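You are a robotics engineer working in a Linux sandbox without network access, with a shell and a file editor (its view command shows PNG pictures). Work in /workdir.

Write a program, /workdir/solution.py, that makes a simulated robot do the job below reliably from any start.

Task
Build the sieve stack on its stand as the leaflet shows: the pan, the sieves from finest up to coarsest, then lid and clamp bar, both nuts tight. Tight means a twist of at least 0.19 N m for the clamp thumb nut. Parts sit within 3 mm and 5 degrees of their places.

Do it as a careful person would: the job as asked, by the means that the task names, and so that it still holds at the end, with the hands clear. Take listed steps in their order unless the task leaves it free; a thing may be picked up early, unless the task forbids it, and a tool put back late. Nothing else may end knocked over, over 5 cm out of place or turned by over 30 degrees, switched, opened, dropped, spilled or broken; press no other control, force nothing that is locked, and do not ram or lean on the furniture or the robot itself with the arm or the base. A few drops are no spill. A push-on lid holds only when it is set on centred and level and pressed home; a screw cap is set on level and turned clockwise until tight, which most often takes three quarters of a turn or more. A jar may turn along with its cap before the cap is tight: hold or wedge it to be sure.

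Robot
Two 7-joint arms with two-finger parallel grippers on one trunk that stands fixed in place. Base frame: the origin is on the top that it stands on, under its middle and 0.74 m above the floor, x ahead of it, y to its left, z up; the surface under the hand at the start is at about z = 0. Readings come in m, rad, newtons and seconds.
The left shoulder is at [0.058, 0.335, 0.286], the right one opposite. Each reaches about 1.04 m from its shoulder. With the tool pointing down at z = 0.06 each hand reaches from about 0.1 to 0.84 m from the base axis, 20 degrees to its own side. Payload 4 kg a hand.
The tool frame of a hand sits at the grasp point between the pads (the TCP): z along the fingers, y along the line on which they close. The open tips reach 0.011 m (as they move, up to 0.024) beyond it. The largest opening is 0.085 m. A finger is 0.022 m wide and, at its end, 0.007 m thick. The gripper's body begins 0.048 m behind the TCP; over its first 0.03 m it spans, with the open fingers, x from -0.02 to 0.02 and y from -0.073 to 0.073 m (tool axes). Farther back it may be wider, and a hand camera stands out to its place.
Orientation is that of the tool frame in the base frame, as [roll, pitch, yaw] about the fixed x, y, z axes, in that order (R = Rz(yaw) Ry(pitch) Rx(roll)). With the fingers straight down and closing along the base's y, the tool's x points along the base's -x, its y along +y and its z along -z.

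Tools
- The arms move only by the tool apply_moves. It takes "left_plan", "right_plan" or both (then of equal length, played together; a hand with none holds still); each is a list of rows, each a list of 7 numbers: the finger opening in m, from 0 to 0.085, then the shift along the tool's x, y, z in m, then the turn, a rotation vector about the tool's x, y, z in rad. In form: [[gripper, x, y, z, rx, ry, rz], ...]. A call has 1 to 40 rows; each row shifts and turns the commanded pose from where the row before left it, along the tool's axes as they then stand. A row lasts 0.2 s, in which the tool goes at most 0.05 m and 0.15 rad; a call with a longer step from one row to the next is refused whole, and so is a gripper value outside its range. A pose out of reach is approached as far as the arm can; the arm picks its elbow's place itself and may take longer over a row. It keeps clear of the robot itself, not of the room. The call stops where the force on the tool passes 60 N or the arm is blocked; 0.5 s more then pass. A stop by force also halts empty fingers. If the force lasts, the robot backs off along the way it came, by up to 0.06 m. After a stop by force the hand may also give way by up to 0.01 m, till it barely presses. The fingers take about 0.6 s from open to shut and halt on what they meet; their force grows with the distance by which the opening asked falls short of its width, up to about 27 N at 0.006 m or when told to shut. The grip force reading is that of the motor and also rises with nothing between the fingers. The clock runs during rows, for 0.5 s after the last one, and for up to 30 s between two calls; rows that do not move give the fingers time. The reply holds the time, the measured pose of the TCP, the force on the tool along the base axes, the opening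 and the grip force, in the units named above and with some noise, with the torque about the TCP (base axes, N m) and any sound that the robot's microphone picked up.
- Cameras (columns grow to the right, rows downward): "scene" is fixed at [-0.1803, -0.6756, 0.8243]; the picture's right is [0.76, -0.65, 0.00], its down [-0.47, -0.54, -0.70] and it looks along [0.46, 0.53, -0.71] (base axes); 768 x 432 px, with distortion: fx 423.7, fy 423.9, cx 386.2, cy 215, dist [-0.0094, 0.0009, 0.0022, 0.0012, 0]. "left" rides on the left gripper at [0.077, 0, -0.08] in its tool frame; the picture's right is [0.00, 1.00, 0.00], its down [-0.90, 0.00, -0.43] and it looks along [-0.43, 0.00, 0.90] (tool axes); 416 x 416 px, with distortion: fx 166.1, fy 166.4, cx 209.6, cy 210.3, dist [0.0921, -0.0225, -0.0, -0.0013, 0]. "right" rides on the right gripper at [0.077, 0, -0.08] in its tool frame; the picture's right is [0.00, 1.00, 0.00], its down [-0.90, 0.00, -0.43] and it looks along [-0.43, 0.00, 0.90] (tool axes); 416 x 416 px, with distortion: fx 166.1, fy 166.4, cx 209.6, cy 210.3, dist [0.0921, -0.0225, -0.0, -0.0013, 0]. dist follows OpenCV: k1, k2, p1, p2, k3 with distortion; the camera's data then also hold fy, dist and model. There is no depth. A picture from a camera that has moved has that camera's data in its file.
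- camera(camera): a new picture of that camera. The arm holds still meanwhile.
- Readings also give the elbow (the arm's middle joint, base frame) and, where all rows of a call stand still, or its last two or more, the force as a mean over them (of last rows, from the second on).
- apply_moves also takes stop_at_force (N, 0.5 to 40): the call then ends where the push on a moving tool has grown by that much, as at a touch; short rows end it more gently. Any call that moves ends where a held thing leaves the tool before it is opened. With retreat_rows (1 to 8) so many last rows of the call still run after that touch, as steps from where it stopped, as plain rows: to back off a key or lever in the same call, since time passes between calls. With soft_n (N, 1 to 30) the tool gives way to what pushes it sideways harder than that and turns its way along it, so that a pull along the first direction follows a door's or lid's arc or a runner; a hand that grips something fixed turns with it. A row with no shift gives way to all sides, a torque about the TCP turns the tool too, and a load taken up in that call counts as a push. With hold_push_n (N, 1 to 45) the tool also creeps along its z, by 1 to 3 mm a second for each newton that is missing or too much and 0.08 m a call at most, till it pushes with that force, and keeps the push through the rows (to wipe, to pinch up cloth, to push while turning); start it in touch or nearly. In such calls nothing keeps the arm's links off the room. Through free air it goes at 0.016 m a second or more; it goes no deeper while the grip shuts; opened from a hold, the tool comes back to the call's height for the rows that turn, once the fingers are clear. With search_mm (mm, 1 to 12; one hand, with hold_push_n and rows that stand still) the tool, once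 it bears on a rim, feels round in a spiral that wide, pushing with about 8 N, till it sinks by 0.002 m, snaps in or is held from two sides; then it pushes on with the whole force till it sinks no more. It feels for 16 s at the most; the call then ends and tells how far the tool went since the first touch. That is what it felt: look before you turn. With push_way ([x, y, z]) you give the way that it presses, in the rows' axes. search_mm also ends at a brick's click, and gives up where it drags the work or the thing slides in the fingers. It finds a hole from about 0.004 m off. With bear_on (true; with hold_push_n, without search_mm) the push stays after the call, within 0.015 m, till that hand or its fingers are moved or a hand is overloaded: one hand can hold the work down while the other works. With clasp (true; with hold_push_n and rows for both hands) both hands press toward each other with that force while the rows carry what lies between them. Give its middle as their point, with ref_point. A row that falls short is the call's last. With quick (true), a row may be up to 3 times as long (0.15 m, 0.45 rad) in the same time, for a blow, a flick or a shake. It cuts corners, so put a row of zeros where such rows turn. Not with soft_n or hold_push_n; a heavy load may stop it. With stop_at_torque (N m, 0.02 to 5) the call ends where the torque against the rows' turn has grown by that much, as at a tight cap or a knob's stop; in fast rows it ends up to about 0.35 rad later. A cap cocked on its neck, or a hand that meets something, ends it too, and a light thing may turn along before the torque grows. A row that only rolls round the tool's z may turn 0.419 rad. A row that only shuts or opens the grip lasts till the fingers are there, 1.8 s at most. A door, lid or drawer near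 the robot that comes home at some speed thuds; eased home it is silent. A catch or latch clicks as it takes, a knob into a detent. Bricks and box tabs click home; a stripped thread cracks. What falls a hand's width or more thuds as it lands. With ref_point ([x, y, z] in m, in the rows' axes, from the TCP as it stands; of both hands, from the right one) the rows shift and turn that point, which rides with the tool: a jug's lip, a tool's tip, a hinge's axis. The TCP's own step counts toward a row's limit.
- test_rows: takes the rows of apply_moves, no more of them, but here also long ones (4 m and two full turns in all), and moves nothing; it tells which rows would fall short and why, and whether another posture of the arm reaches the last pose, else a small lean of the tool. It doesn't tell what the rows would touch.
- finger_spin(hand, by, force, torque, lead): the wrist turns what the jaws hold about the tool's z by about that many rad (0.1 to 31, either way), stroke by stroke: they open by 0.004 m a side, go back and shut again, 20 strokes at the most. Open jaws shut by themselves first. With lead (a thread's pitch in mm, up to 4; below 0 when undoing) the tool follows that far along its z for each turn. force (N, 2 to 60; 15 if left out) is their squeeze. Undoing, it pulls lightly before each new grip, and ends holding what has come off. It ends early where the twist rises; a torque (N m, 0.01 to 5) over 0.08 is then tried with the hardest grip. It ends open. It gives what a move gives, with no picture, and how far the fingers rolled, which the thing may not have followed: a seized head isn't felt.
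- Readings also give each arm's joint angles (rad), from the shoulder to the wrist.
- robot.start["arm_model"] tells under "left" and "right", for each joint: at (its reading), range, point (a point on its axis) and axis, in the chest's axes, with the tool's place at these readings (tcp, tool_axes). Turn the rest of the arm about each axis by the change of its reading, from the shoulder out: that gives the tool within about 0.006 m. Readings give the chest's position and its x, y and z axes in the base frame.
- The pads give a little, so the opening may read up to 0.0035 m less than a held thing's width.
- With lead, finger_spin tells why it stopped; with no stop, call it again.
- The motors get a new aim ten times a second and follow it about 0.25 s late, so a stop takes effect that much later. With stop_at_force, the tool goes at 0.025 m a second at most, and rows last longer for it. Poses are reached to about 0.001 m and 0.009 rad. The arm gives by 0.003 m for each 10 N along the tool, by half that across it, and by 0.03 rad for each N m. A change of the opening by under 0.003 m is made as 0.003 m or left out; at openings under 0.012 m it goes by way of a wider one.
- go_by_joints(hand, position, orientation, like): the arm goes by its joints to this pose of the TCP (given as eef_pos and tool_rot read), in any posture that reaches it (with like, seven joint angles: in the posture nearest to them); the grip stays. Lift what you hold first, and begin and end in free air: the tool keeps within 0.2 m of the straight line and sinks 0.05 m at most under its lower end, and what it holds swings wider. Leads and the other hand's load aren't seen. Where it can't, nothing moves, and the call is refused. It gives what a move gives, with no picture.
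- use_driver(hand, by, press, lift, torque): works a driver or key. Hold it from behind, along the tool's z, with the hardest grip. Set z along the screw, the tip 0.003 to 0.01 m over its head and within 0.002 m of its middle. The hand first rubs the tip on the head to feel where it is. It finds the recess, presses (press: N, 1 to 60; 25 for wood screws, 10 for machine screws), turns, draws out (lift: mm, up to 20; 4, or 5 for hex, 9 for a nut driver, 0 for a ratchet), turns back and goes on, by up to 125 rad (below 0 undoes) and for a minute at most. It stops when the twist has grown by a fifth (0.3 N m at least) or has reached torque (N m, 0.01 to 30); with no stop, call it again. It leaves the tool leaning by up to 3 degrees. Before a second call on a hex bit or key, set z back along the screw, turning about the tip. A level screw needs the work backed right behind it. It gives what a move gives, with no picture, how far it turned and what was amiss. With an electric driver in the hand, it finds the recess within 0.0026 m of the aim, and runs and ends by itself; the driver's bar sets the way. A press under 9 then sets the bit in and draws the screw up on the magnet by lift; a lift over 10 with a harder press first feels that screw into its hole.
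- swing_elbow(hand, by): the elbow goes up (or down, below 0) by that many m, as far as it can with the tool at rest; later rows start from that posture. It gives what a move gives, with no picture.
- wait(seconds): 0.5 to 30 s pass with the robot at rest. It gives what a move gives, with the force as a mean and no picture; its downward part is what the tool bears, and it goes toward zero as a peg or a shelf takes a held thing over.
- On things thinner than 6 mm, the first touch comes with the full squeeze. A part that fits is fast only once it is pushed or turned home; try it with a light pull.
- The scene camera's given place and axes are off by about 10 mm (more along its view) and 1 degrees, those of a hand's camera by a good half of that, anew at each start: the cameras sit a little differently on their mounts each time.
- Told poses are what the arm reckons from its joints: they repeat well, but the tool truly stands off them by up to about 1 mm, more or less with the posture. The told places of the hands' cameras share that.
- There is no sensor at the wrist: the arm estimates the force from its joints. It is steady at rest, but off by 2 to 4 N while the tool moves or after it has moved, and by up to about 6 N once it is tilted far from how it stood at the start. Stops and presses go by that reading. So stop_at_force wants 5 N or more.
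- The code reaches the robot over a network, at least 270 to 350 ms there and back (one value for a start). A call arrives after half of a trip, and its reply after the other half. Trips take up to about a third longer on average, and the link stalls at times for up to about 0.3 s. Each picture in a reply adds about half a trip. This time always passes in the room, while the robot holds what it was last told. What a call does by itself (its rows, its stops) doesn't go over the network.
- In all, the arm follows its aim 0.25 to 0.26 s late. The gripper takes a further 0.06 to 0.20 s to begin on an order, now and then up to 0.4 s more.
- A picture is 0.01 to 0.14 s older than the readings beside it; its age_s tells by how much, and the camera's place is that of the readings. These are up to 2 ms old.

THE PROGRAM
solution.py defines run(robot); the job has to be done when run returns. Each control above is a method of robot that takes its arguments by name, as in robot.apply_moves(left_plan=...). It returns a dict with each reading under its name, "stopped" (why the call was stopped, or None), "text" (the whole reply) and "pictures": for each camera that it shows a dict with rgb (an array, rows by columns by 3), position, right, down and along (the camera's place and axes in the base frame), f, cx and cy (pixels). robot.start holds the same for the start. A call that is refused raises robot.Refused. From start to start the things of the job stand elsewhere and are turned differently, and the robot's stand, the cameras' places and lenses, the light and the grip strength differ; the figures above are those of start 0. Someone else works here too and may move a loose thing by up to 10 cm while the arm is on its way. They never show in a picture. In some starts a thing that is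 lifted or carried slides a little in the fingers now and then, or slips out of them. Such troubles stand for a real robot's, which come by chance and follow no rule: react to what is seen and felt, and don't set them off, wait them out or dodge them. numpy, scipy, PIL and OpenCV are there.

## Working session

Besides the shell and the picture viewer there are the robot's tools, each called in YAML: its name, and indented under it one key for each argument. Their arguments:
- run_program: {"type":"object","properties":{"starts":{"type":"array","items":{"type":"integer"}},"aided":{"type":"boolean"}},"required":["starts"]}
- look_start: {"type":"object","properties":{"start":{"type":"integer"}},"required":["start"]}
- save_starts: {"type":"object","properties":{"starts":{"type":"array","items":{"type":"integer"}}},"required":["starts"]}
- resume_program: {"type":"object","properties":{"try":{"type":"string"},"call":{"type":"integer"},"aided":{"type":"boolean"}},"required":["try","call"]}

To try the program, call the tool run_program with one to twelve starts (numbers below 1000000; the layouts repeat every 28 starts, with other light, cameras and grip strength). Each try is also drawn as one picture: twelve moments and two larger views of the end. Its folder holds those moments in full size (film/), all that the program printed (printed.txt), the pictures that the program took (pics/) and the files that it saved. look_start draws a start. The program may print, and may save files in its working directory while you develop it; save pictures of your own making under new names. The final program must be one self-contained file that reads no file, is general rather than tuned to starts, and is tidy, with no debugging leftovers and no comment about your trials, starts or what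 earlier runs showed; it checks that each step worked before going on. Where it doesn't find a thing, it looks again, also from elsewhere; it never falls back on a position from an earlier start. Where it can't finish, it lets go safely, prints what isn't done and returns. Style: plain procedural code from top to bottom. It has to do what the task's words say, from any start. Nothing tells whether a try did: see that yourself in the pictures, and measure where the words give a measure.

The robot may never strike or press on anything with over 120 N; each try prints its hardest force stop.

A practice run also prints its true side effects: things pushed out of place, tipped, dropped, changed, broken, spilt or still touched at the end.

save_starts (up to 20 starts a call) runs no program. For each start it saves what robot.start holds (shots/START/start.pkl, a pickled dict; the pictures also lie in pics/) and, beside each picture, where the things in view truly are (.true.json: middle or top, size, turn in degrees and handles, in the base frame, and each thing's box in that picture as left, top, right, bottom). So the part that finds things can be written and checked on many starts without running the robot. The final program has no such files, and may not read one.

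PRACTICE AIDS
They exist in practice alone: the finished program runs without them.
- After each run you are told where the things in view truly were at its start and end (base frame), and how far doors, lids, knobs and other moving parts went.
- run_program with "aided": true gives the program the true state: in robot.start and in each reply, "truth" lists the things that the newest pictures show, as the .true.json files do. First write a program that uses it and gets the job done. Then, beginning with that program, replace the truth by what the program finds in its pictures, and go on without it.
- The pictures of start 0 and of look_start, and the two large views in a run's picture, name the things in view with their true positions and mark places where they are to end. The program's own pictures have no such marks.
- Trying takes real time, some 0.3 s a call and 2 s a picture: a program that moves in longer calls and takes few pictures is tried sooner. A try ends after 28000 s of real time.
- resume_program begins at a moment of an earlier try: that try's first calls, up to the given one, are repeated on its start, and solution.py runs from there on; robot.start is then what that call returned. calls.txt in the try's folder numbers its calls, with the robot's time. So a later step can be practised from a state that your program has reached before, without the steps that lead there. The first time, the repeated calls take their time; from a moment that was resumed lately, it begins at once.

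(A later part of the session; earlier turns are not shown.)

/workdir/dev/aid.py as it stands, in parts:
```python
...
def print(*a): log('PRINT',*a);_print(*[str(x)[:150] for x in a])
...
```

run_program:
  starts: [1000,1001,1002,1003,1004,1005,1006,1007]
  aided: false

```text
start 1000: the program ran to its end; ended at 1964 s after 831 calls; force stops 0; side effects: none; picture: runs/035_start1000/film.png
truly, at the start (base frame, m): sieve stand middle [0.421, 0.016, 0.117], turned 81.0 degrees; receiver pan middle [0.385, -0.495, 0.014], turned -154.0 degrees; small test sieve middle [0.25, 0.178, 0.014], turned -90.0 degrees; small test sieve middle [0.427, -0.345, 0.014], turned -88.0 degrees; small test sieve middle [0.229, 0.372, 0.014], turned -29.0 degrees; small test sieve middle [0.117, -0.158, 0.014], turned 95.0 degrees; small test sieve middle [0.418, 0.384, 0.014], turned 98.0 degrees; small test sieve middle [0.274, -0.287, 0.014], turned 165.0 degrees; small test sieve middle [0.473, 0.223, 0.014], turned -19.0 degrees; small test sieve middle [0.413, -0.192, 0.014], turned 1.0 degrees; sieve lid middle [0.348, 0.53, 0.016], turned -109.0 degrees; clamp bar middle [0.293, -0.004, 0.006], turned -94.0 degrees; clamp thumb nut middle [0.111, 0.138, 0.008], turned 151.0 degrees; clamp thumb nut middle [0.14, -0.051, 0.008], turned -175.0 degrees; leaflet middle [0.641, -0.339, 0.133], turned -87.0 degrees
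truly, at the end (base frame, m): sieve stand middle [0.421, 0.016, 0.117], turned 81.0 degrees; receiver pan middle [0.422, 0.015, 0.027], turned -27.0 degrees; small test sieve middle [0.422, 0.016, 0.047], turned -94.0 degrees; small test sieve middle [0.423, 0.016, 0.067], turned -3.0 degrees; small test sieve middle [0.422, 0.016, 0.087], turned 26.0 degrees; small test sieve middle [0.422, 0.017, 0.107], turned 83.0 degrees; small test sieve middle [0.423, 0.016, 0.127], turned -13.0 degrees; small test sieve middle [0.422, 0.016, 0.147], turned 149.0 degrees; small test sieve middle [0.422, 0.017, 0.167], turned -80.0 degrees; small test sieve middle [0.422, 0.016, 0.187], turned -1.0 degrees; sieve lid middle [0.421, 0.016, 0.209], turned -89.0 degrees; clamp bar middle [0.421, 0.017, 0.208], turned 81.0 degrees; clamp thumb nut middle [0.407, -0.071, 0.222], turned -3.0 degrees; clamp thumb nut middle [0.435, 0.103, 0.222], turned 53.0 degrees
The stack is built and both nuts are tight.

start 1001: the program ran to its end; ended at 1613 s after 733 calls; force stops 0; side effects: none; picture: runs/035_start1001/film.png
truly, at the start (base frame, m): sieve stand middle [0.481, 0.025, 0.117], turned -173.0 degrees; receiver pan middle [0.234, -0.476, 0.014], turned 48.0 degrees; small test sieve middle [0.192, 0.144, 0.014], turned -115.0 degrees; small test sieve middle [0.386, -0.335, 0.014], turned -96.0 degrees; small test sieve middle [0.226, 0.31, 0.014], turned -17.0 degrees; small test sieve middle [0.254, -0.204, 0.014], turned -91.0 degrees; small test sieve middle [0.556, 0.299, 0.014], turned 167.0 degrees; small test sieve middle [0.25, -0.33, 0.014], turned -90.0 degrees; small test sieve middle [0.366, 0.207, 0.014], turned -88.0 degrees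; small test sieve middle [0.395, -0.203, 0.014], turned -91.0 degrees; sieve lid middle [0.25, 0.505, 0.016], turned 105.0 degrees; clamp bar middle [0.311, -0.003, 0.006], turned -88.0 degrees; clamp thumb nut middle [0.158, -0.195, 0.008], turned 97.0 degrees; clamp thumb nut middle [0.161, -0.093, 0.008], turned 30.0 degrees; leaflet middle [0.578, -0.329, 0.133], turned -87.0 degrees
truly, at the end (base frame, m): sieve stand middle [0.481, 0.025, 0.117], turned -173.0 degrees; receiver pan middle [0.481, 0.025, 0.027], turned -3.0 degrees; small test sieve middle [0.482, 0.024, 0.047], turned 165.0 degrees; small test sieve middle [0.482, 0.024, 0.067], turned -69.0 degrees; small test sieve middle [0.482, 0.025, 0.087], turned -80.0 degrees; small test sieve middle [0.481, 0.025, 0.107], turned 130.0 degrees; small test sieve middle [0.482, 0.025, 0.127], turned -174.0 degrees; small test sieve middle [0.481, 0.025, 0.147], turned -37.0 degrees; small test sieve middle [0.482, 0.025, 0.167], turned -58.0 degrees; small test sieve middle [0.482, 0.025, 0.187], turned -45.0 degrees; sieve lid middle [0.481, 0.025, 0.209], turned 38.0 degrees; clamp bar middle [0.482, 0.025, 0.208], turned -172.0 degrees; clamp thumb nut middle [0.394, 0.014, 0.222], turned 35.0 degrees; clamp thumb nut middle [0.569, 0.036, 0.222], turned -100.0 degrees
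The stack is built and both nuts are tight.

start 1002: the program ran to its end; ended at 1675 s after 872 calls; force stops 0; side effects: none; picture: runs/035_start1002/film.png
truly, at the start (base frame, m): sieve stand middle [0.462, 0.042, 0.117], turned 1.0 degrees; receiver pan middle [0.933, 0.024, 0.014], turned -133.0 degrees; small test sieve middle [0.36, -0.208, 0.014], turned 34.0 degrees; small test sieve middle [0.775, 0.021, 0.014], turned 0.0 degrees; small test sieve middle [0.163, -0.131, 0.014], turned -21.0 degrees; small test sieve middle [0.641, -0.15, 0.014], turned -21.0 degrees; small test sieve middle [0.175, 0.201, 0.014], turned -130.0 degrees; small test sieve middle [0.82, -0.187, 0.014], turned 172.0 degrees; small test sieve middle [0.234, 0.024, 0.014], turned 0.0 degrees; small test sieve middle [0.644, 0.006, 0.014], turned -4.0 degrees; sieve lid middle [0.005, -0.151, 0.016], turned 103.0 degrees; clamp bar middle [0.446, -0.068, 0.006], turned 0.0 degrees; clamp thumb nut middle [0.519, -0.161, 0.008], turned -47.0 degrees; clamp thumb nut middle [0.516, -0.223, 0.008], turned 164.0 degrees; leaflet middle [0.723, 0.307, 0.133], turned -1.0 degrees
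truly, at the end (base frame, m): sieve stand middle [0.462, 0.042, 0.117], turned 1.0 degrees; receiver pan middle [0.462, 0.043, 0.027], turned 170.0 degrees; small test sieve middle [0.463, 0.043, 0.047], turned -21.0 degrees; small test sieve middle [0.463, 0.043, 0.067], turned 16.0 degrees; small test sieve middle [0.462, 0.043, 0.087], turned -151.0 degrees; small test sieve middle [0.462, 0.042, 0.107], turned -32.0 degrees; small test sieve middle [0.463, 0.043, 0.127], turned 144.0 degrees; small test sieve middle [0.463, 0.043, 0.147], turned -135.0 degrees; small test sieve middle [0.462, 0.043, 0.167], turned -95.0 degrees; small test sieve middle [0.462, 0.043, 0.187], turned 4.0 degrees; sieve lid middle [0.463, 0.043, 0.209], turned -180.0 degrees; clamp bar middle [0.463, 0.043, 0.208], turned 1.0 degrees; clamp thumb nut middle [0.55, 0.044, 0.222], turned 169.0 degrees; clamp thumb nut middle [0.374, 0.041, 0.222], turned 68.0 degrees
The stack is built and both nuts are tight.

start 1003: the program ran to its end; ended at 1655 s after 746 calls; force stops 0; side effects: none; picture: runs/035_start1003/film.png
truly, at the start (base frame, m): sieve stand middle [0.426, -0.006, 0.117], turned -93.0 degrees; receiver pan middle [0.193, -0.497, 0.014], turned 59.0 degrees; small test sieve middle [0.253, 0.181, 0.014], turned -93.0 degrees; small test sieve middle [0.416, -0.483, 0.014], turned 172.0 degrees; small test sieve middle [0.231, 0.321, 0.014], turned -98.0 degrees; small test sieve middle [0.249, -0.202, 0.014], turned -86.0 degrees; small test sieve middle [0.511, 0.366, 0.014], turned 21.0 degrees; small test sieve middle [0.24, -0.342, 0.014], turned -97.0 degrees; small test sieve middle [0.489, 0.193, 0.014], turned -106.0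 degrees; small test sieve middle [0.405, -0.319, 0.014], turned 59.0 degrees; sieve lid middle [0.337, 0.501, 0.016], turned 88.0 degrees; clamp bar middle [0.275, -0.008, 0.006], turned -86.0 degrees; clamp thumb nut middle [0.206, 0.0, 0.008], turned 130.0 degrees; clamp thumb nut middle [0.129, -0.029, 0.008], turned 48.0 degrees; leaflet middle [0.62, -0.216, 0.133], turned -88.0 degrees
truly, at the end (base frame, m): sieve stand middle [0.426, -0.006, 0.117], turned -93.0 degrees; receiver pan middle [0.425, -0.007, 0.027], turned -109.0 degrees; small test sieve middle [0.426, -0.006, 0.047], turned -68.0 degrees; small test sieve middle [0.426, -0.005, 0.067], turned -120.0 degrees; small test sieve middle [0.426, -0.005, 0.087], turned 166.0 degrees; small test sieve middle [0.425, -0.006, 0.107], turned 58.0 degrees; small test sieve middle [0.426, -0.006, 0.127], turned -83.0 degrees; small test sieve middle [0.425, -0.005, 0.147], turned 5.0 degrees; small test sieve middle [0.425, -0.005, 0.167], turned 154.0 degrees; small test sieve middle [0.426, -0.005, 0.187], turned 141.0 degrees; sieve lid middle [0.426, -0.005, 0.209], turned 11.0 degrees; clamp bar middle [0.426, -0.005, 0.208], turned -93.0 degrees; clamp thumb nut middle [0.43, 0.082, 0.222], turned -7.0 degrees
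The stack is built and both nuts are tight.

start 1004: the program ran to its end; ended at 1794 s after 798 calls; force stops 0; side effects: none; picture: runs/035_start1004/film.png
truly, at the start (base frame, m): sieve stand middle [0.403, -0.018, 0.117], turned -87.0 degrees; receiver pan middle [0.302, -0.535, 0.014], turned 71.0 degrees; small test sieve middle [0.128, 0.152, 0.014], turned -37.0 degrees; small test sieve middle [0.434, -0.347, 0.014], turned -82.0 degrees; small test sieve middle [0.284, 0.256, 0.014], turned -81.0 degrees; small test sieve middle [0.075, -0.156, 0.014], turned 63.0 degrees; small test sieve middle [0.462, 0.309, 0.014], turned 84.0 degrees; small test sieve middle [0.217, -0.312, 0.014], turned 179.0 degrees; small test sieve middle [0.461, 0.169, 0.014], turned 95.0 degrees; small test sieve middle [0.412, -0.202, 0.014], turned -90.0 degrees; sieve lid middle [0.292, 0.485, 0.016], turned 58.0 degrees; clamp bar middle [0.279, -0.01, 0.006], turned -89.0 degrees; clamp thumb nut middle [0.192, -0.075, 0.008], turned 164.0 degrees; clamp thumb nut middle [0.15, 0.04, 0.008], turned 113.0 degrees; leaflet middle [0.625, -0.236, 0.133], turned -95.0 degrees
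truly, at the end (base frame, m): sieve stand middle [0.403, -0.018, 0.117], turned -87.0 degrees; receiver pan middle [0.403, -0.019, 0.027], turned -136.0 degrees; small test sieve middle [0.404, -0.018, 0.047], turned -52.0 degrees; small test sieve middle [0.403, -0.018, 0.067], turned -22.0 degrees; small test sieve middle [0.404, -0.018, 0.087], turned -81.0 degrees; small test sieve middle [0.403, -0.017, 0.107], turned 63.0 degrees; small test sieve middle [0.404, -0.018, 0.127], turned 10.0 degrees; small test sieve middle [0.404, -0.018, 0.147], turned 176.0 degrees; small test sieve middle [0.404, -0.018, 0.167], turned 47.0 degrees; small test sieve middle [0.403, -0.018, 0.187], turned -78.0 degrees; sieve lid middle [0.403, -0.017, 0.209], turned -13.0 degrees; clamp bar middle [0.403, -0.018, 0.208], turned -86.0 degrees; clamp thumb nut middle [0.408, -0.106, 0.222], turned 86.0 degrees; clamp thumb nut middle [0.398, 0.07, 0.222], turned -74.0 degrees
the bar sticks on the rods; trying again
The stack is built and both nuts are tight.

start 1005: the program ran to its end; ended at 1537 s after 711 calls; force stops 0; side effects: none; picture: runs/035_start1005/film.png
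truly, at the start (base frame, m): sieve stand middle [0.405, -0.01, 0.117], turned -90.0 degrees; receiver pan middle [0.385, -0.532, 0.014], turned 162.0 degrees; small test sieve middle [0.122, 0.072, 0.014], turned 5.0 degrees; small test sieve middle [0.453, -0.348, 0.014], turned 61.0 degrees; small test sieve middle [0.14, 0.206, 0.014], turned -94.0 degrees; small test sieve middle [0.155, -0.201, 0.014], turned 85.0 degrees; small test sieve middle [0.368, 0.311, 0.014], turned 20.0 degrees; small test sieve middle [0.275, -0.358, 0.014], turned 133.0 degrees; small test sieve middle [0.316, 0.165, 0.014], turned -92.0 degrees; small test sieve middle [0.395, -0.195, 0.014], turned -87.0 degrees; sieve lid middle [0.29, 0.474, 0.016], turned 38.0 degrees; clamp bar middle [0.29, -0.014, 0.006], turned -91.0 degrees; clamp thumb nut middle [0.251, -0.154, 0.008], turned -116.0 degrees; clamp thumb nut middle [0.187, -0.071, 0.008], turned 86.0 degrees; leaflet middle [0.659, -0.303, 0.133], turned -84.0 degrees
truly, at the end (base frame, m): sieve stand middle [0.405, -0.01, 0.117], turned -90.0 degrees; receiver pan middle [0.405, -0.01, 0.027], turned -76.0 degrees; small test sieve middle [0.406, -0.01, 0.047], turned 9.0 degrees; small test sieve middle [0.406, -0.011, 0.067], turned 133.0 degrees; small test sieve middle [0.406, -0.01, 0.087], turned -90.0 degrees; small test sieve middle [0.406, -0.011, 0.107], turned 97.0 degrees; small test sieve middle [0.406, -0.01, 0.127], turned 1.0 degrees; small test sieve middle [0.406, -0.01, 0.147], turned 96.0 degrees; small test sieve middle [0.405, -0.011, 0.167], turned -114.0 degrees; small test sieve middle [0.405, -0.01, 0.187], turned -64.0 degrees; sieve lid middle [0.405, -0.01, 0.209], turned -36.0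 degrees; clamp bar middle [0.405, -0.01, 0.208], turned -90.0 degrees; clamp thumb nut middle [0.405, -0.098, 0.222], turned 166.0 degrees; clamp thumb nut middle [0.405, 0.078, 0.222], turned -30.0 degrees
The stack is built and both nuts are tight.

start 1006: the program ran to its end; ended at 1615 s after 773 calls; force stops 0; side effects: none; picture: runs/035_start1006/film.png
truly, at the start (base frame, m): sieve stand middle [0.349, 0.084, 0.117], turned 1.0 degrees; receiver pan middle [0.907, -0.101, 0.014], turned 115.0 degrees; small test sieve middle [0.27, -0.248, 0.014], turned -177.0 degrees; small test sieve middle [0.782, 0.049, 0.014], turned 2.0 degrees; small test sieve middle [0.049, -0.178, 0.014], turned -109.0 degrees; small test sieve middle [0.541, -0.09, 0.014], turned 6.0 degrees; small test sieve middle [0.734, -0.245, 0.014], turned -8.0 degrees; small test sieve middle [0.145, 0.08, 0.014], turned -2.0 degrees; small test sieve middle [0.568, 0.092, 0.014], turned -21.0 degrees; sieve lid middle [-0.149, 0.037, 0.016], turned -87.0 degrees; clamp bar middle [0.361, -0.054, 0.006], turned -7.0 degrees; clamp thumb nut middle [0.495, -0.193, 0.008], turned -107.0 degrees; clamp thumb nut middle [0.204, -0.109, 0.008], turned -170.0 degrees; leaflet middle [0.576, 0.304, 0.133], turned 1.0 degrees
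truly, at the end (base frame, m): sieve stand middle [0.349, 0.084, 0.117], turned 1.0 degrees; receiver pan middle [0.35, 0.084, 0.027], turned -116.0 degrees; small test sieve middle [0.349, 0.084, 0.047], turned 96.0 degrees; small test sieve middle [0.349, 0.084, 0.067], turned -11.0 degrees; small test sieve middle [0.349, 0.085, 0.087], turned 1.0 degrees; small test sieve middle [0.35, 0.085, 0.107], turned 41.0 degrees; small test sieve middle [0.349, 0.084, 0.127], turned -74.0 degrees; small test sieve middle [0.349, 0.084, 0.147], turned 7.0 degrees; small test sieve middle [0.35, 0.085, 0.167], turned -127.0 degrees; small test sieve middle [0.349, 0.085, 0.187], turned -12.0 degrees; sieve lid middle [0.35, 0.084, 0.209], turned -71.0 degrees; clamp bar middle [0.35, 0.083, 0.208], turned 1.0 degrees; clamp thumb nut middle [0.261, 0.082, 0.222], turned 140.0 degrees; clamp thumb nut middle [0.437, 0.086, 0.222], turned 66.0 degrees
The stack is built and both nuts are tight.

start 1007: the program ran to its end; ended at 1754 s after 782 calls; force stops 0; side effects: none; picture: runs/035_start1007/film.png
truly, at the start (base frame, m): sieve stand middle [0.353, 0.069, 0.117], turned -3.0 degrees; receiver pan middle [0.836, -0.153, 0.014], turned 54.0 degrees; small test sieve middle [0.172, -0.1, 0.014], turned 0.0 degrees; small test sieve middle [0.689, 0.102, 0.014], turned -85.0 degrees; small test sieve middle [0.045, -0.137, 0.014], turned -3.0 degrees; small test sieve middle [0.531, -0.162, 0.014], turned 19.0 degrees; small test sieve middle [0.116, 0.178, 0.014], turned -104.0 degrees; small test sieve middle [0.673, -0.156, 0.014], turned -5.0 degrees; small test sieve middle [0.149, 0.032, 0.014], turned 1.0 degrees; small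 test sieve middle [0.544, 0.022, 0.014], turned -5.0 degrees; sieve lid middle [-0.141, 0.034, 0.016], turned 94.0 degrees; clamp bar middle [0.353, -0.044, 0.006], turned 0.0 degrees; clamp thumb nut middle [0.393, -0.155, 0.008], turned 122.0 degrees; clamp thumb nut middle [0.282, -0.144, 0.008], turned -102.0 degrees; leaflet middle [0.648, 0.299, 0.133], turned -2.0 degrees
truly, at the end (base frame, m): sieve stand middle [0.353, 0.069, 0.117], turned -3.0 degrees; receiver pan middle [0.353, 0.07, 0.027], turned 177.0 degrees; small test sieve middle [0.353, 0.071, 0.047], turned -104.0 degrees; small test sieve middle [0.353, 0.07, 0.067], turned 164.0 degrees; small test sieve middle [0.352, 0.07, 0.087], turned 94.0 degrees; small test sieve middle [0.353, 0.07, 0.107], turned 78.0 degrees; small test sieve middle [0.352, 0.07, 0.127], turned 166.0 degrees; small test sieve middle [0.353, 0.07, 0.147], turned 0.0 degrees; small test sieve middle [0.353, 0.069, 0.167], turned -128.0 degrees; small test sieve middle [0.353, 0.07, 0.187], turned -16.0 degrees; sieve lid middle [0.353, 0.07, 0.209], turned -75.0 degrees; clamp bar middle [0.353, 0.07, 0.208], turned -3.0 degrees; clamp thumb nut middle [0.441, 0.065, 0.222], turned -36.0 degrees; clamp thumb nut middle [0.265, 0.074, 0.222], turned 176.0 degrees
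The stack is built and both nuts are tight.
```

View /workdir/runs/035_start1003/film.png

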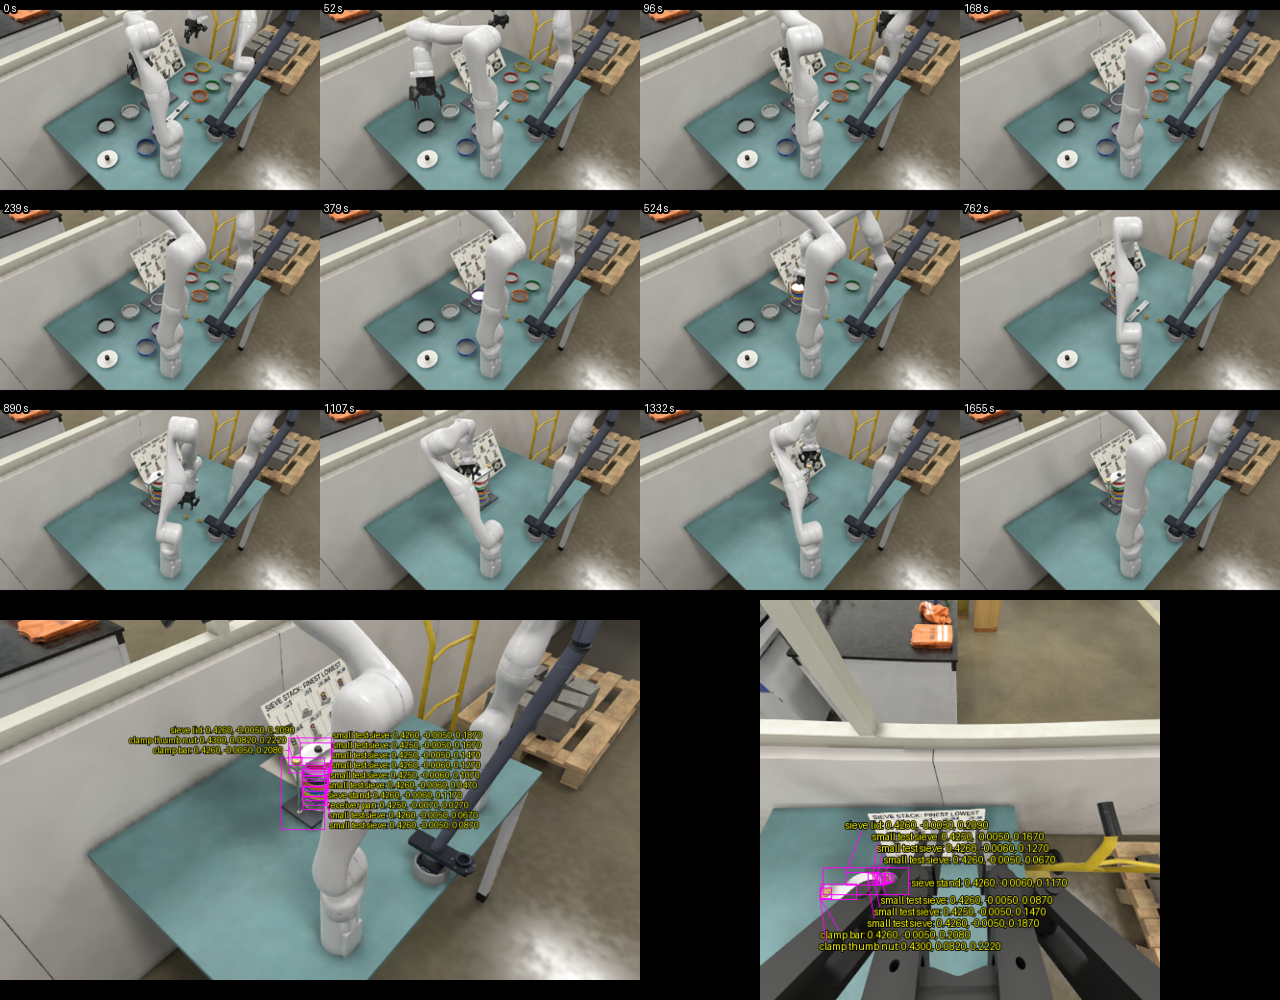

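```bash
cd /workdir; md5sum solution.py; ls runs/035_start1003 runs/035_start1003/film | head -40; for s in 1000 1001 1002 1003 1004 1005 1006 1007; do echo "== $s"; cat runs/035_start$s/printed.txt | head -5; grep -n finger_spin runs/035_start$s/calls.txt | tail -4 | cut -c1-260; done
```

```text
23f882ac4bb73bd7fef3eed94995ce30  solution.py
runs/035_start1003:
calls.txt
film
film.png
pics
printed.txt
solution.py

runs/035_start1003/film:
00_0s.png
01_52s.png
02_96s.png
03_168s.png
04_239s.png
05_379s.png
06_524s.png
07_762s.png
08_890s.png
09_1107s.png
10_1332s.png
11_1655s.png
== 1000
The stack is built and both nuts are tight.
797:797 1807.7 s finger_spin
807:807 1861.5 s finger_spin
817:817 1933.8 s finger_spin
827:827 1957.3 s finger_spin
== 1001
The stack is built and both nuts are tight.
697:697 1514.0 s finger_spin
708:708 1541.7 s finger_spin
718:718 1576.3 s finger_spin
729:729 1606.5 s finger_spin
== 1002
The stack is built and both nuts are tight.
836:836 1569.9 s finger_spin
847:847 1615.2 s finger_spin
858:858 1642.0 s finger_spin
868:868 1668.1 s finger_spin
== 1003
The stack is built and both nuts are tight.
709:709 1495.5 s finger_spin
720:720 1538.1 s finger_spin
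731:731 1594.6 s finger_spin
742:742 1647.6 s finger_spin
== 1004
the bar sticks on the rods; trying again
The stack is built and both nuts are tight.
762:762 1702.8 s finger_spin
773:773 1734.6 s finger_spin
784:784 1762.3 s finger_spin
795:795 1789.7 s finger_spin
== 1005
The stack is built and both nuts are tight.
674:674 1386.8 s finger_spin
685:685 1429.5 s finger_spin
696:696 1486.6 s finger_spin
707:707 1530.2 s finger_spin
== 1006
The stack is built and both nuts are tight.
737:737 1513.8 s finger_spin
748:748 1557.7 s finger_spin
759:759 1585.0 s finger_spin
769:769 1609.4 s finger_spin
== 1007
The stack is built and both nuts are tight.
747:747 1634.7 s finger_spin
757:757 1677.2 s finger_spin
768:768 1721.4 s finger_spin
778:778 1747.4 s finger_spin
```

```bash
cd /workdir; ls runs/035_start1003/pics | tail -16; sed -n 700,750p runs/035_start1003/calls.txt | cut -c1-100 | tr '\n' ';' | cut -c1-1800; cat tmp/tile.py | head -30
```

```text
779_left.json
779_left.png
782_left.json
782_left.png
786_left.json
786_left.png
790_left.json
790_left.png
794_left.json
794_left.png
798_left.json
798_left.png
802_left.json
802_left.png
805_left.json
805_left.png
700 1448.6 s apply_moves;701 1451.3 s go_by_joints;702 1453.5 s go_by_joints;703 1453.8 s camera;704 1455.0 s apply_moves;705 1456.6 s go_by_joints;706 1459.1 s apply_moves;707 1459.4 s camera;708 1460.6 s apply_moves;709 1495.5 s finger_spin;710 1495.8 s camera;711 1497.4 s apply_moves;712 1501.8 s go_by_joints;713 1505.9 s go_by_joints;714 1506.2 s camera;715 1507.4 s apply_moves;716 1509.3 s go_by_joints;717 1511.9 s apply_moves;718 1512.2 s camera;719 1513.3 s apply_moves;720 1538.1 s finger_spin;721 1538.3 s camera;722 1540.6 s apply_moves;723 1543.8 s go_by_joints;724 1546.8 s go_by_joints;725 1547.0 s camera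;726 1548.3 s apply_moves;727 1550.1 s go_by_joints;728 1552.7 s apply_moves;729 1553.0 s camera;730 1554.2 s apply_moves;731 1594.6 s finger_spin;732 1594.9 s camera;733 1596.3 s apply_moves;734 1598.5 s go_by_joints;735 1600.5 s go_by_joints;736 1600.7 s camera;737 1602.0 s apply_moves;738 1604.3 s go_by_joints;739 1606.8 s apply_moves;740 1607.1 s camera;741 1608.3 s apply_moves;742 1647.6 s finger_spin;743 1647.9 s camera;744 1650.0 s apply_moves;745 1652.2 s go_by_joints;746 1654.9 s go_by_joints;
import sys, cv2, numpy as np
out=sys.argv[1]; sc=float(sys.argv[2]); nc=int(sys.argv[3])
ims=[]
for f in sys.argv[4:]:
    crop=None
    if '@' in f: f,c=f.split('@'); crop=list(map(int,c.split(',')))
    im=cv2.imread(f)
    if crop: im=im[crop[1]:crop[3],crop[0]:crop[2]]
    im=cv2.resize(im,None,fx=sc,fy=sc,interpolation=cv2.INTER_CUBIC if sc>1 else cv2.INTER_AREA)
    cv2.putText(im,f.split('/')[-1][:-4],(3,14),0,0.5,(0,0,255),1)
    ims.append(im)
H=max(i.shape[0] for i in ims);W=max(i.shape[1] for i in ims)
ims=[cv2.copyMakeBorder(i,0,H-i.shape[0],0,W-i.shape[1],0) for i in ims]
while len(ims)%nc: ims.append(ims[0]*0)
cv2.imwrite(out,np.vstack([np.hstack(ims[i:i+nc]) for i in range(0,len(ims),nc)]))
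```

```bash
cd /workdir; P=runs/035_start1003/pics; F=$(ls $P/*.png | tail -6); python tmp/tile.py tmp/o.png 1.0 3 $F; for f in $F; do python -c "
import json,sys
d=json.load(open('${f%.png}.json')); print('$f'.split('/')[-1], [round(x,3) for x in d['position']] if 'position' in d else list(d))"; done
```

```text
786_left.png [0.418, -0.088, 0.374]
790_left.png [0.459, -0.158, 0.323]
794_left.png [0.489, -0.131, 0.322]
798_left.png [0.425, 0.086, 0.375]
802_left.png [0.495, 0.045, 0.322]
805_left.png [0.438, 0.006, 0.323]
```

View /workdir/tmp/o.png

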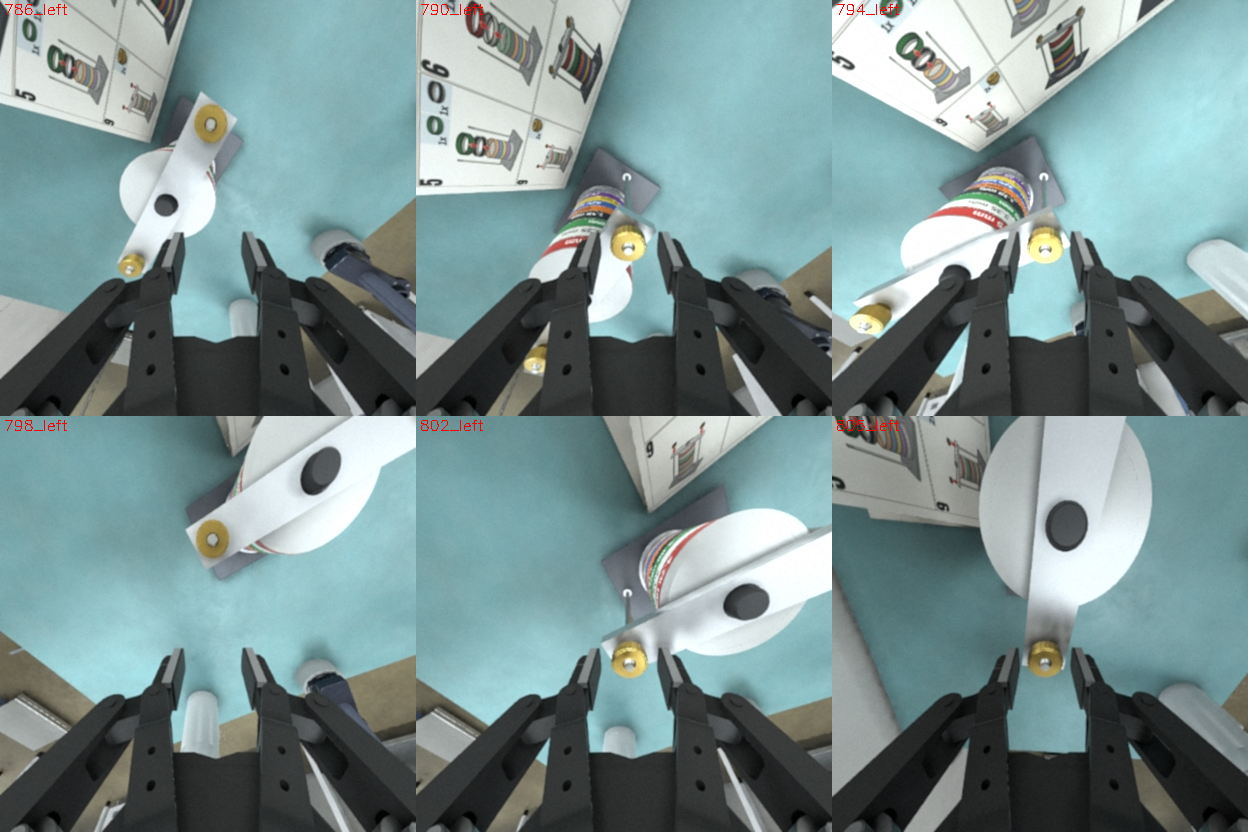

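```bash
cd /workdir; cat > tmp/sp.py <<'EOF'
import sys,glob
for d in sorted(sum([glob.glob(f'/workdir/runs/{p}*') for p in sys.argv[1:]],[])):
    L=[l.split() for l in open(d+'/calls.txt') if l.split() and l.split()[0].isdigit()]
    print(d.split('/')[-1], ' '.join(f"{float(b[1])-float(a[1]):.0f}" for a,b in zip(L,L[1:]) if b[3]=='finger_spin'))
EOF
python tmp/sp.py 035 034 030 029 | head -40; cat tmp/b4.py | head -30
```

```text
029_start56 51 51 51 8 58 49 59 60 36 41 12 25 32 37 31 25
029_start57 49 59 49 8 50 49 49 30 29 13 28
029_start58 50 48 49 8 52 52 52 29 22 13 14
029_start59 49 50 50 8 58 53 59 64 27 22 16 24 24 23 14
029_start60 50 49 49 8 49 49 49 40 33 12 28 30 14 23 21 28
029_start61 49 49 49 8 49 48 49 28 19 13 12
029_start62 49 49 49 8 52 52 51 34 29 13 14
029_start63 49 49 49 8 49 49 49 21 28 13 30
030_start64 49 49 49 8 49 49 49 30 35 12 52 13 32 24
030_start65 49 49 48 8 49 48 49 28 20 13 12
030_start66 49 48 49 8 49 48 48 50 14 29 24 30 32 32 13 13
030_start67 49 48 49 8 50 49 49 29 19 14 13
030_start68 49 49 50 8 58 52 52 55 13 27 32 14 32 13 22 43 12
030_start69 49 49 49 8 49 59 49 47 33 28 12 22 13 37 24 12
030_start70 49 49 49 8 58 49 57 28 30 12 12
030_start72 49 49 49 8 51 52 52 30 36 14 14 42 12
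034_start101 50 49 49 8 50 49 49 53 22 31 28 14 23 41 12 21 50
034_start118 49 49 49 8 51 52 52 31 29 13 13
034_start124 49 50 49 8 58 52 52 31 29 13 12
034_start125 49 49 49 8 49 59 49 29 19 13 13
034_start126 48 49 49 8 59 49 58 28 21 13 12
034_start132 49 58 49 8 52 52 52 29 28 13 13
034_start139 48 49 48 8 50 50 50 52 33 16 36 12 14 40
034_start157 50 49 49 8 49 49 49 57 36 22 12 12 31 31 14
035_start1000 48 59 48 8 52 51 52 52 33 13 27 40 12 23 14 42 61 12
035_start1001 49 58 48 8 49 49 49 28 31 14 22 12
035_start1002 49 48 49 8 50 49 49 30 30 14 15
035_start1003 50 49 49 8 49 49 49 30 35 25 40 39
035_start1004 49 49 49 8 49 49 49 60 28 13 14 13
035_start1005 49 49 48 8 49 49 49 28 30 44 31
035_start1006 50 49 49 8 48 49 49 31 30 13 13
035_start1007 49 49 49 8 50 50 50 31 28 31 13
from load import *
import re
for run in sys.argv[1:]:
    L=open(f'../runs/{run}/log.txt').read().split('\n')
    sp={int(re.search(r'#(\d+)',l)[1]):l for l in L if 'spin {' in l}
    prev=None;first=True
    for rec in stream(run):
        call,hand,rd,p,truth=rec[:5]
        if call<min(sp)-3: continue
        pos=np.array(rd[hand+'_eef_pos']);T=[t for t in truth if t['name'].endswith('nut')]
        t=min(T,key=lambda t:S.norm(np.array(t['centre'])-pos))
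        if first: print(t);first=False
        if call-1 in sp:
            l=sp[call-1];rolled=float(re.search(r"rolled': ([\d.]+)",l)[1]);st=re.search(r"strokes': (\d+)",l)[1]
            d=np.radians(prev['yaw']-t['yaw'])%(2*np.pi)
            print(run[4:],call,'nut',t['centre'],f"rolled {rolled:.2f} ({rolled%(2*np.pi):.2f}) turned mod {d:.2f} strokes {st}",'TORQUE' if 'torque asked' in l else '','q7',rd[hand+'_joint angles'][6],'hand-nut',((pos-t['centre'])*1000).round(1),'w',rd[hand+'_gripper_width'],'rot',np.round(rd[hand+'_tool_rot'],2))
        prev=t
```

```bash
cd /workdir/tmp; for r in 034_start101 034_start139 029_start63 030_start64; do python b4.py $r 2>&1 | tail -n +9 | cut -c1-118 | head -12; echo; done; grep -h "spin {" ../runs/034_start101/log.txt | tail -5 | cut -c1-520
```

```text
start101 777 nut [0.391, -0.147, 0.222] rolled 7.68 (1.40) turned mod 3.40 strokes 6  q7 -1.052 hand-nut [-0.3  0.5 20
start101 787 nut [0.391, -0.147, 0.222] rolled 4.00 (4.00) turned mod 0.00 strokes 3  q7 0.311 hand-nut [ 0.1  0.6 21.
start101 797 nut [0.391, -0.147, 0.222] rolled 3.54 (3.54) turned mod 0.00 strokes 4 TORQUE q7 0.525 hand-nut [ 0.   0
start101 808 nut [0.404, 0.029, 0.222] rolled 6.00 (6.00) turned mod 3.04 strokes 3  q7 2.442 hand-nut [ 0.  -0.1 20.9
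start101 819 nut [0.404, 0.029, 0.222] rolled 0.30 (0.30) turned mod 0.00 strokes 2 TORQUE q7 0.658 hand-nut [-0.2  1.
start101 830 nut [0.391, -0.147, 0.222] rolled 4.00 (4.00) turned mod 0.00 strokes 3  q7 0.787 hand-nut [ 0.2  0.7 20.
start101 840 nut [0.391, -0.147, 0.222] rolled 4.00 (4.00) turned mod 0.00 strokes 6  q7 0.278 hand-nut [-0.1  0.4 21.
start101 850 nut [0.391, -0.147, 0.222] rolled 0.04 (0.04) turned mod 0.00 strokes 2 TORQUE q7 0.099 hand-nut [ 0.1  0
start101 861 nut [0.404, 0.029, 0.222] rolled 4.00 (4.00) turned mod 0.00 strokes 3  q7 0.653 hand-nut [-0.3 -0.3 20.4
start101 871 nut [0.404, 0.029, 0.222] rolled 3.79 (3.79) turned mod 0.00 strokes 7 TORQUE q7 1.152 hand-nut [-1.1 -0.

start139 794 nut [0.265, 0.074, 0.222] rolled 7.68 (1.40) turned mod 3.47 strokes 6  q7 -1.192 hand-nut [ 0.3  0.6 20.
start139 804 nut [0.265, 0.074, 0.222] rolled 4.00 (4.00) turned mod 0.00 strokes 5  q7 -1.599 hand-nut [-0.2  0.6 19.
start139 814 nut [0.265, 0.074, 0.222] rolled 0.93 (0.93) turned mod 6.25 strokes 2 TORQUE q7 -0.583 hand-nut [-0.2  0
start139 824 nut [0.441, 0.064, 0.222] rolled 6.00 (6.00) turned mod 3.02 strokes 5  q7 -2.744 hand-nut [-0.9  0.2 20.
start139 835 nut [0.441, 0.064, 0.222] rolled 0.04 (0.04) turned mod 0.00 strokes 2 TORQUE q7 -0.616 hand-nut [-0.1  0
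start139 846 nut [0.265, 0.075, 0.222] rolled 0.38 (0.38) turned mod 0.03 strokes 2 TORQUE q7 -0.552 hand-nut [-1.6 -1
start139 856 nut [0.441, 0.064, 0.222] rolled 3.44 (3.44) turned mod 0.00 strokes 5 TORQUE q7 -0.625 hand-nut [-0.7  0

start63 818 nut [0.273, 0.071, 0.222] rolled 3.16 (3.16) turned mod 2.91 strokes 3 TORQUE q7 2.162 hand-nut [ 0.   0. 
start63 829 nut [0.448, 0.082, 0.222] rolled 3.18 (3.18) turned mod 3.04 strokes 4 TORQUE q7 0.559 hand-nut [-0.1  0. 
start63 840 nut [0.273, 0.071, 0.222] rolled 0.30 (0.30) turned mod 0.05 strokes 2 TORQUE q7 0.466 hand-nut [-0.7  0.4
start63 850 nut [0.448, 0.082, 0.222] rolled 3.67 (3.67) turned mod 0.00 strokes 4 TORQUE q7 0.62 hand-nut [-0.4  1.1 

start64 746 nut [0.416, -0.11, 0.222] rolled 3.44 (3.44) turned mod 3.54 strokes 4 TORQUE q7 -0.136 hand-nut [ 1.5  0.
start64 757 nut [0.415, 0.066, 0.222] rolled 6.00 (6.00) turned mod 3.02 strokes 5  q7 2.429 hand-nut [-0.1  1.  20.7]
start64 768 nut [0.415, 0.066, 0.222] rolled 0.04 (0.04) turned mod 0.00 strokes 2 TORQUE q7 0.435 hand-nut [ 0.6 -0.3
start64 779 nut [0.416, -0.11, 0.222] rolled 4.24 (4.24) turned mod 0.00 strokes 7  q7 0.401 hand-nut [ 1.1  1.1 21.7]
start64 789 nut [0.416, -0.11, 0.222] rolled 0.02 (0.02) turned mod 0.00 strokes 2 TORQUE q7 0.311 hand-nut [ 1.6 -0.5
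start64 800 nut [0.415, 0.066, 0.222] rolled 4.00 (4.00) turned mod 0.00 strokes 4  q7 0.768 hand-nut [ 0.4  0.3 20.1]
start64 810 nut [0.415, 0.066, 0.222] rolled 1.01 (1.01) turned mod 0.00 strokes 4 TORQUE q7 1.361 hand-nut [ 0.4  0.7

 1809.2 #829    spin {'hand': 'left', 'by': 4.0, 'torque': 0.3, 'force': 40, 'lead': 1.25} {'stopped': None, 't': 1809.2, 'fingers rolled': 3.997, 'strokes': 3} [ 0.3912 -0.1463  0.2429] [0.12 0.45 0.01]
 1861.9 #839    spin {'hand': 'left', 'by': 4.0, 'torque': 0.26, 'force': 40, 'lead': 1.25} {'stopped': None, 't': 1861.9, 'fingers rolled': 3.997, 'strokes': 6} [ 0.3909 -0.1466  0.2431] [-0.1   0.42  0.02]
 1886.3 #849    spin {'hand': 'left', 'by': 4.0, 'torque': 0.22, 'force': 40, 'lead': 1.25} {'stopped': 'the twist at the wrist rose to the torque asked for', 't': 1886.3, 'fingers rolled': 0.035, 'strokes': 2} [ 0.3911 -0.1463  0.2424] [-0.01  0.23  0.04]
 1921.7 #860    spin {'hand': 'left', 'by': 4.0, 'torque': 0.3, 'force': 40, 'lead': 1.25} {'stopped': None, 't': 1921.7, 'fingers rolled': 3.997, 'strokes': 3} [0.4037 0.0287 0.2424] [ 0.15  0.25 -0.06]
 1983.8 #870    spin {'hand': 'left', 'by': 4.0, 'torque': 0.26, 'force': 40, 'lead': 1.25} {'stopped': 'the twist at the wrist rose to the torque asked for', 't': 1983.8, 'fingers rolled': 3.787, 'strokes': 7} [0.4029 0.0282 0.2434] [ 0.25  0.39 -0.04]
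```

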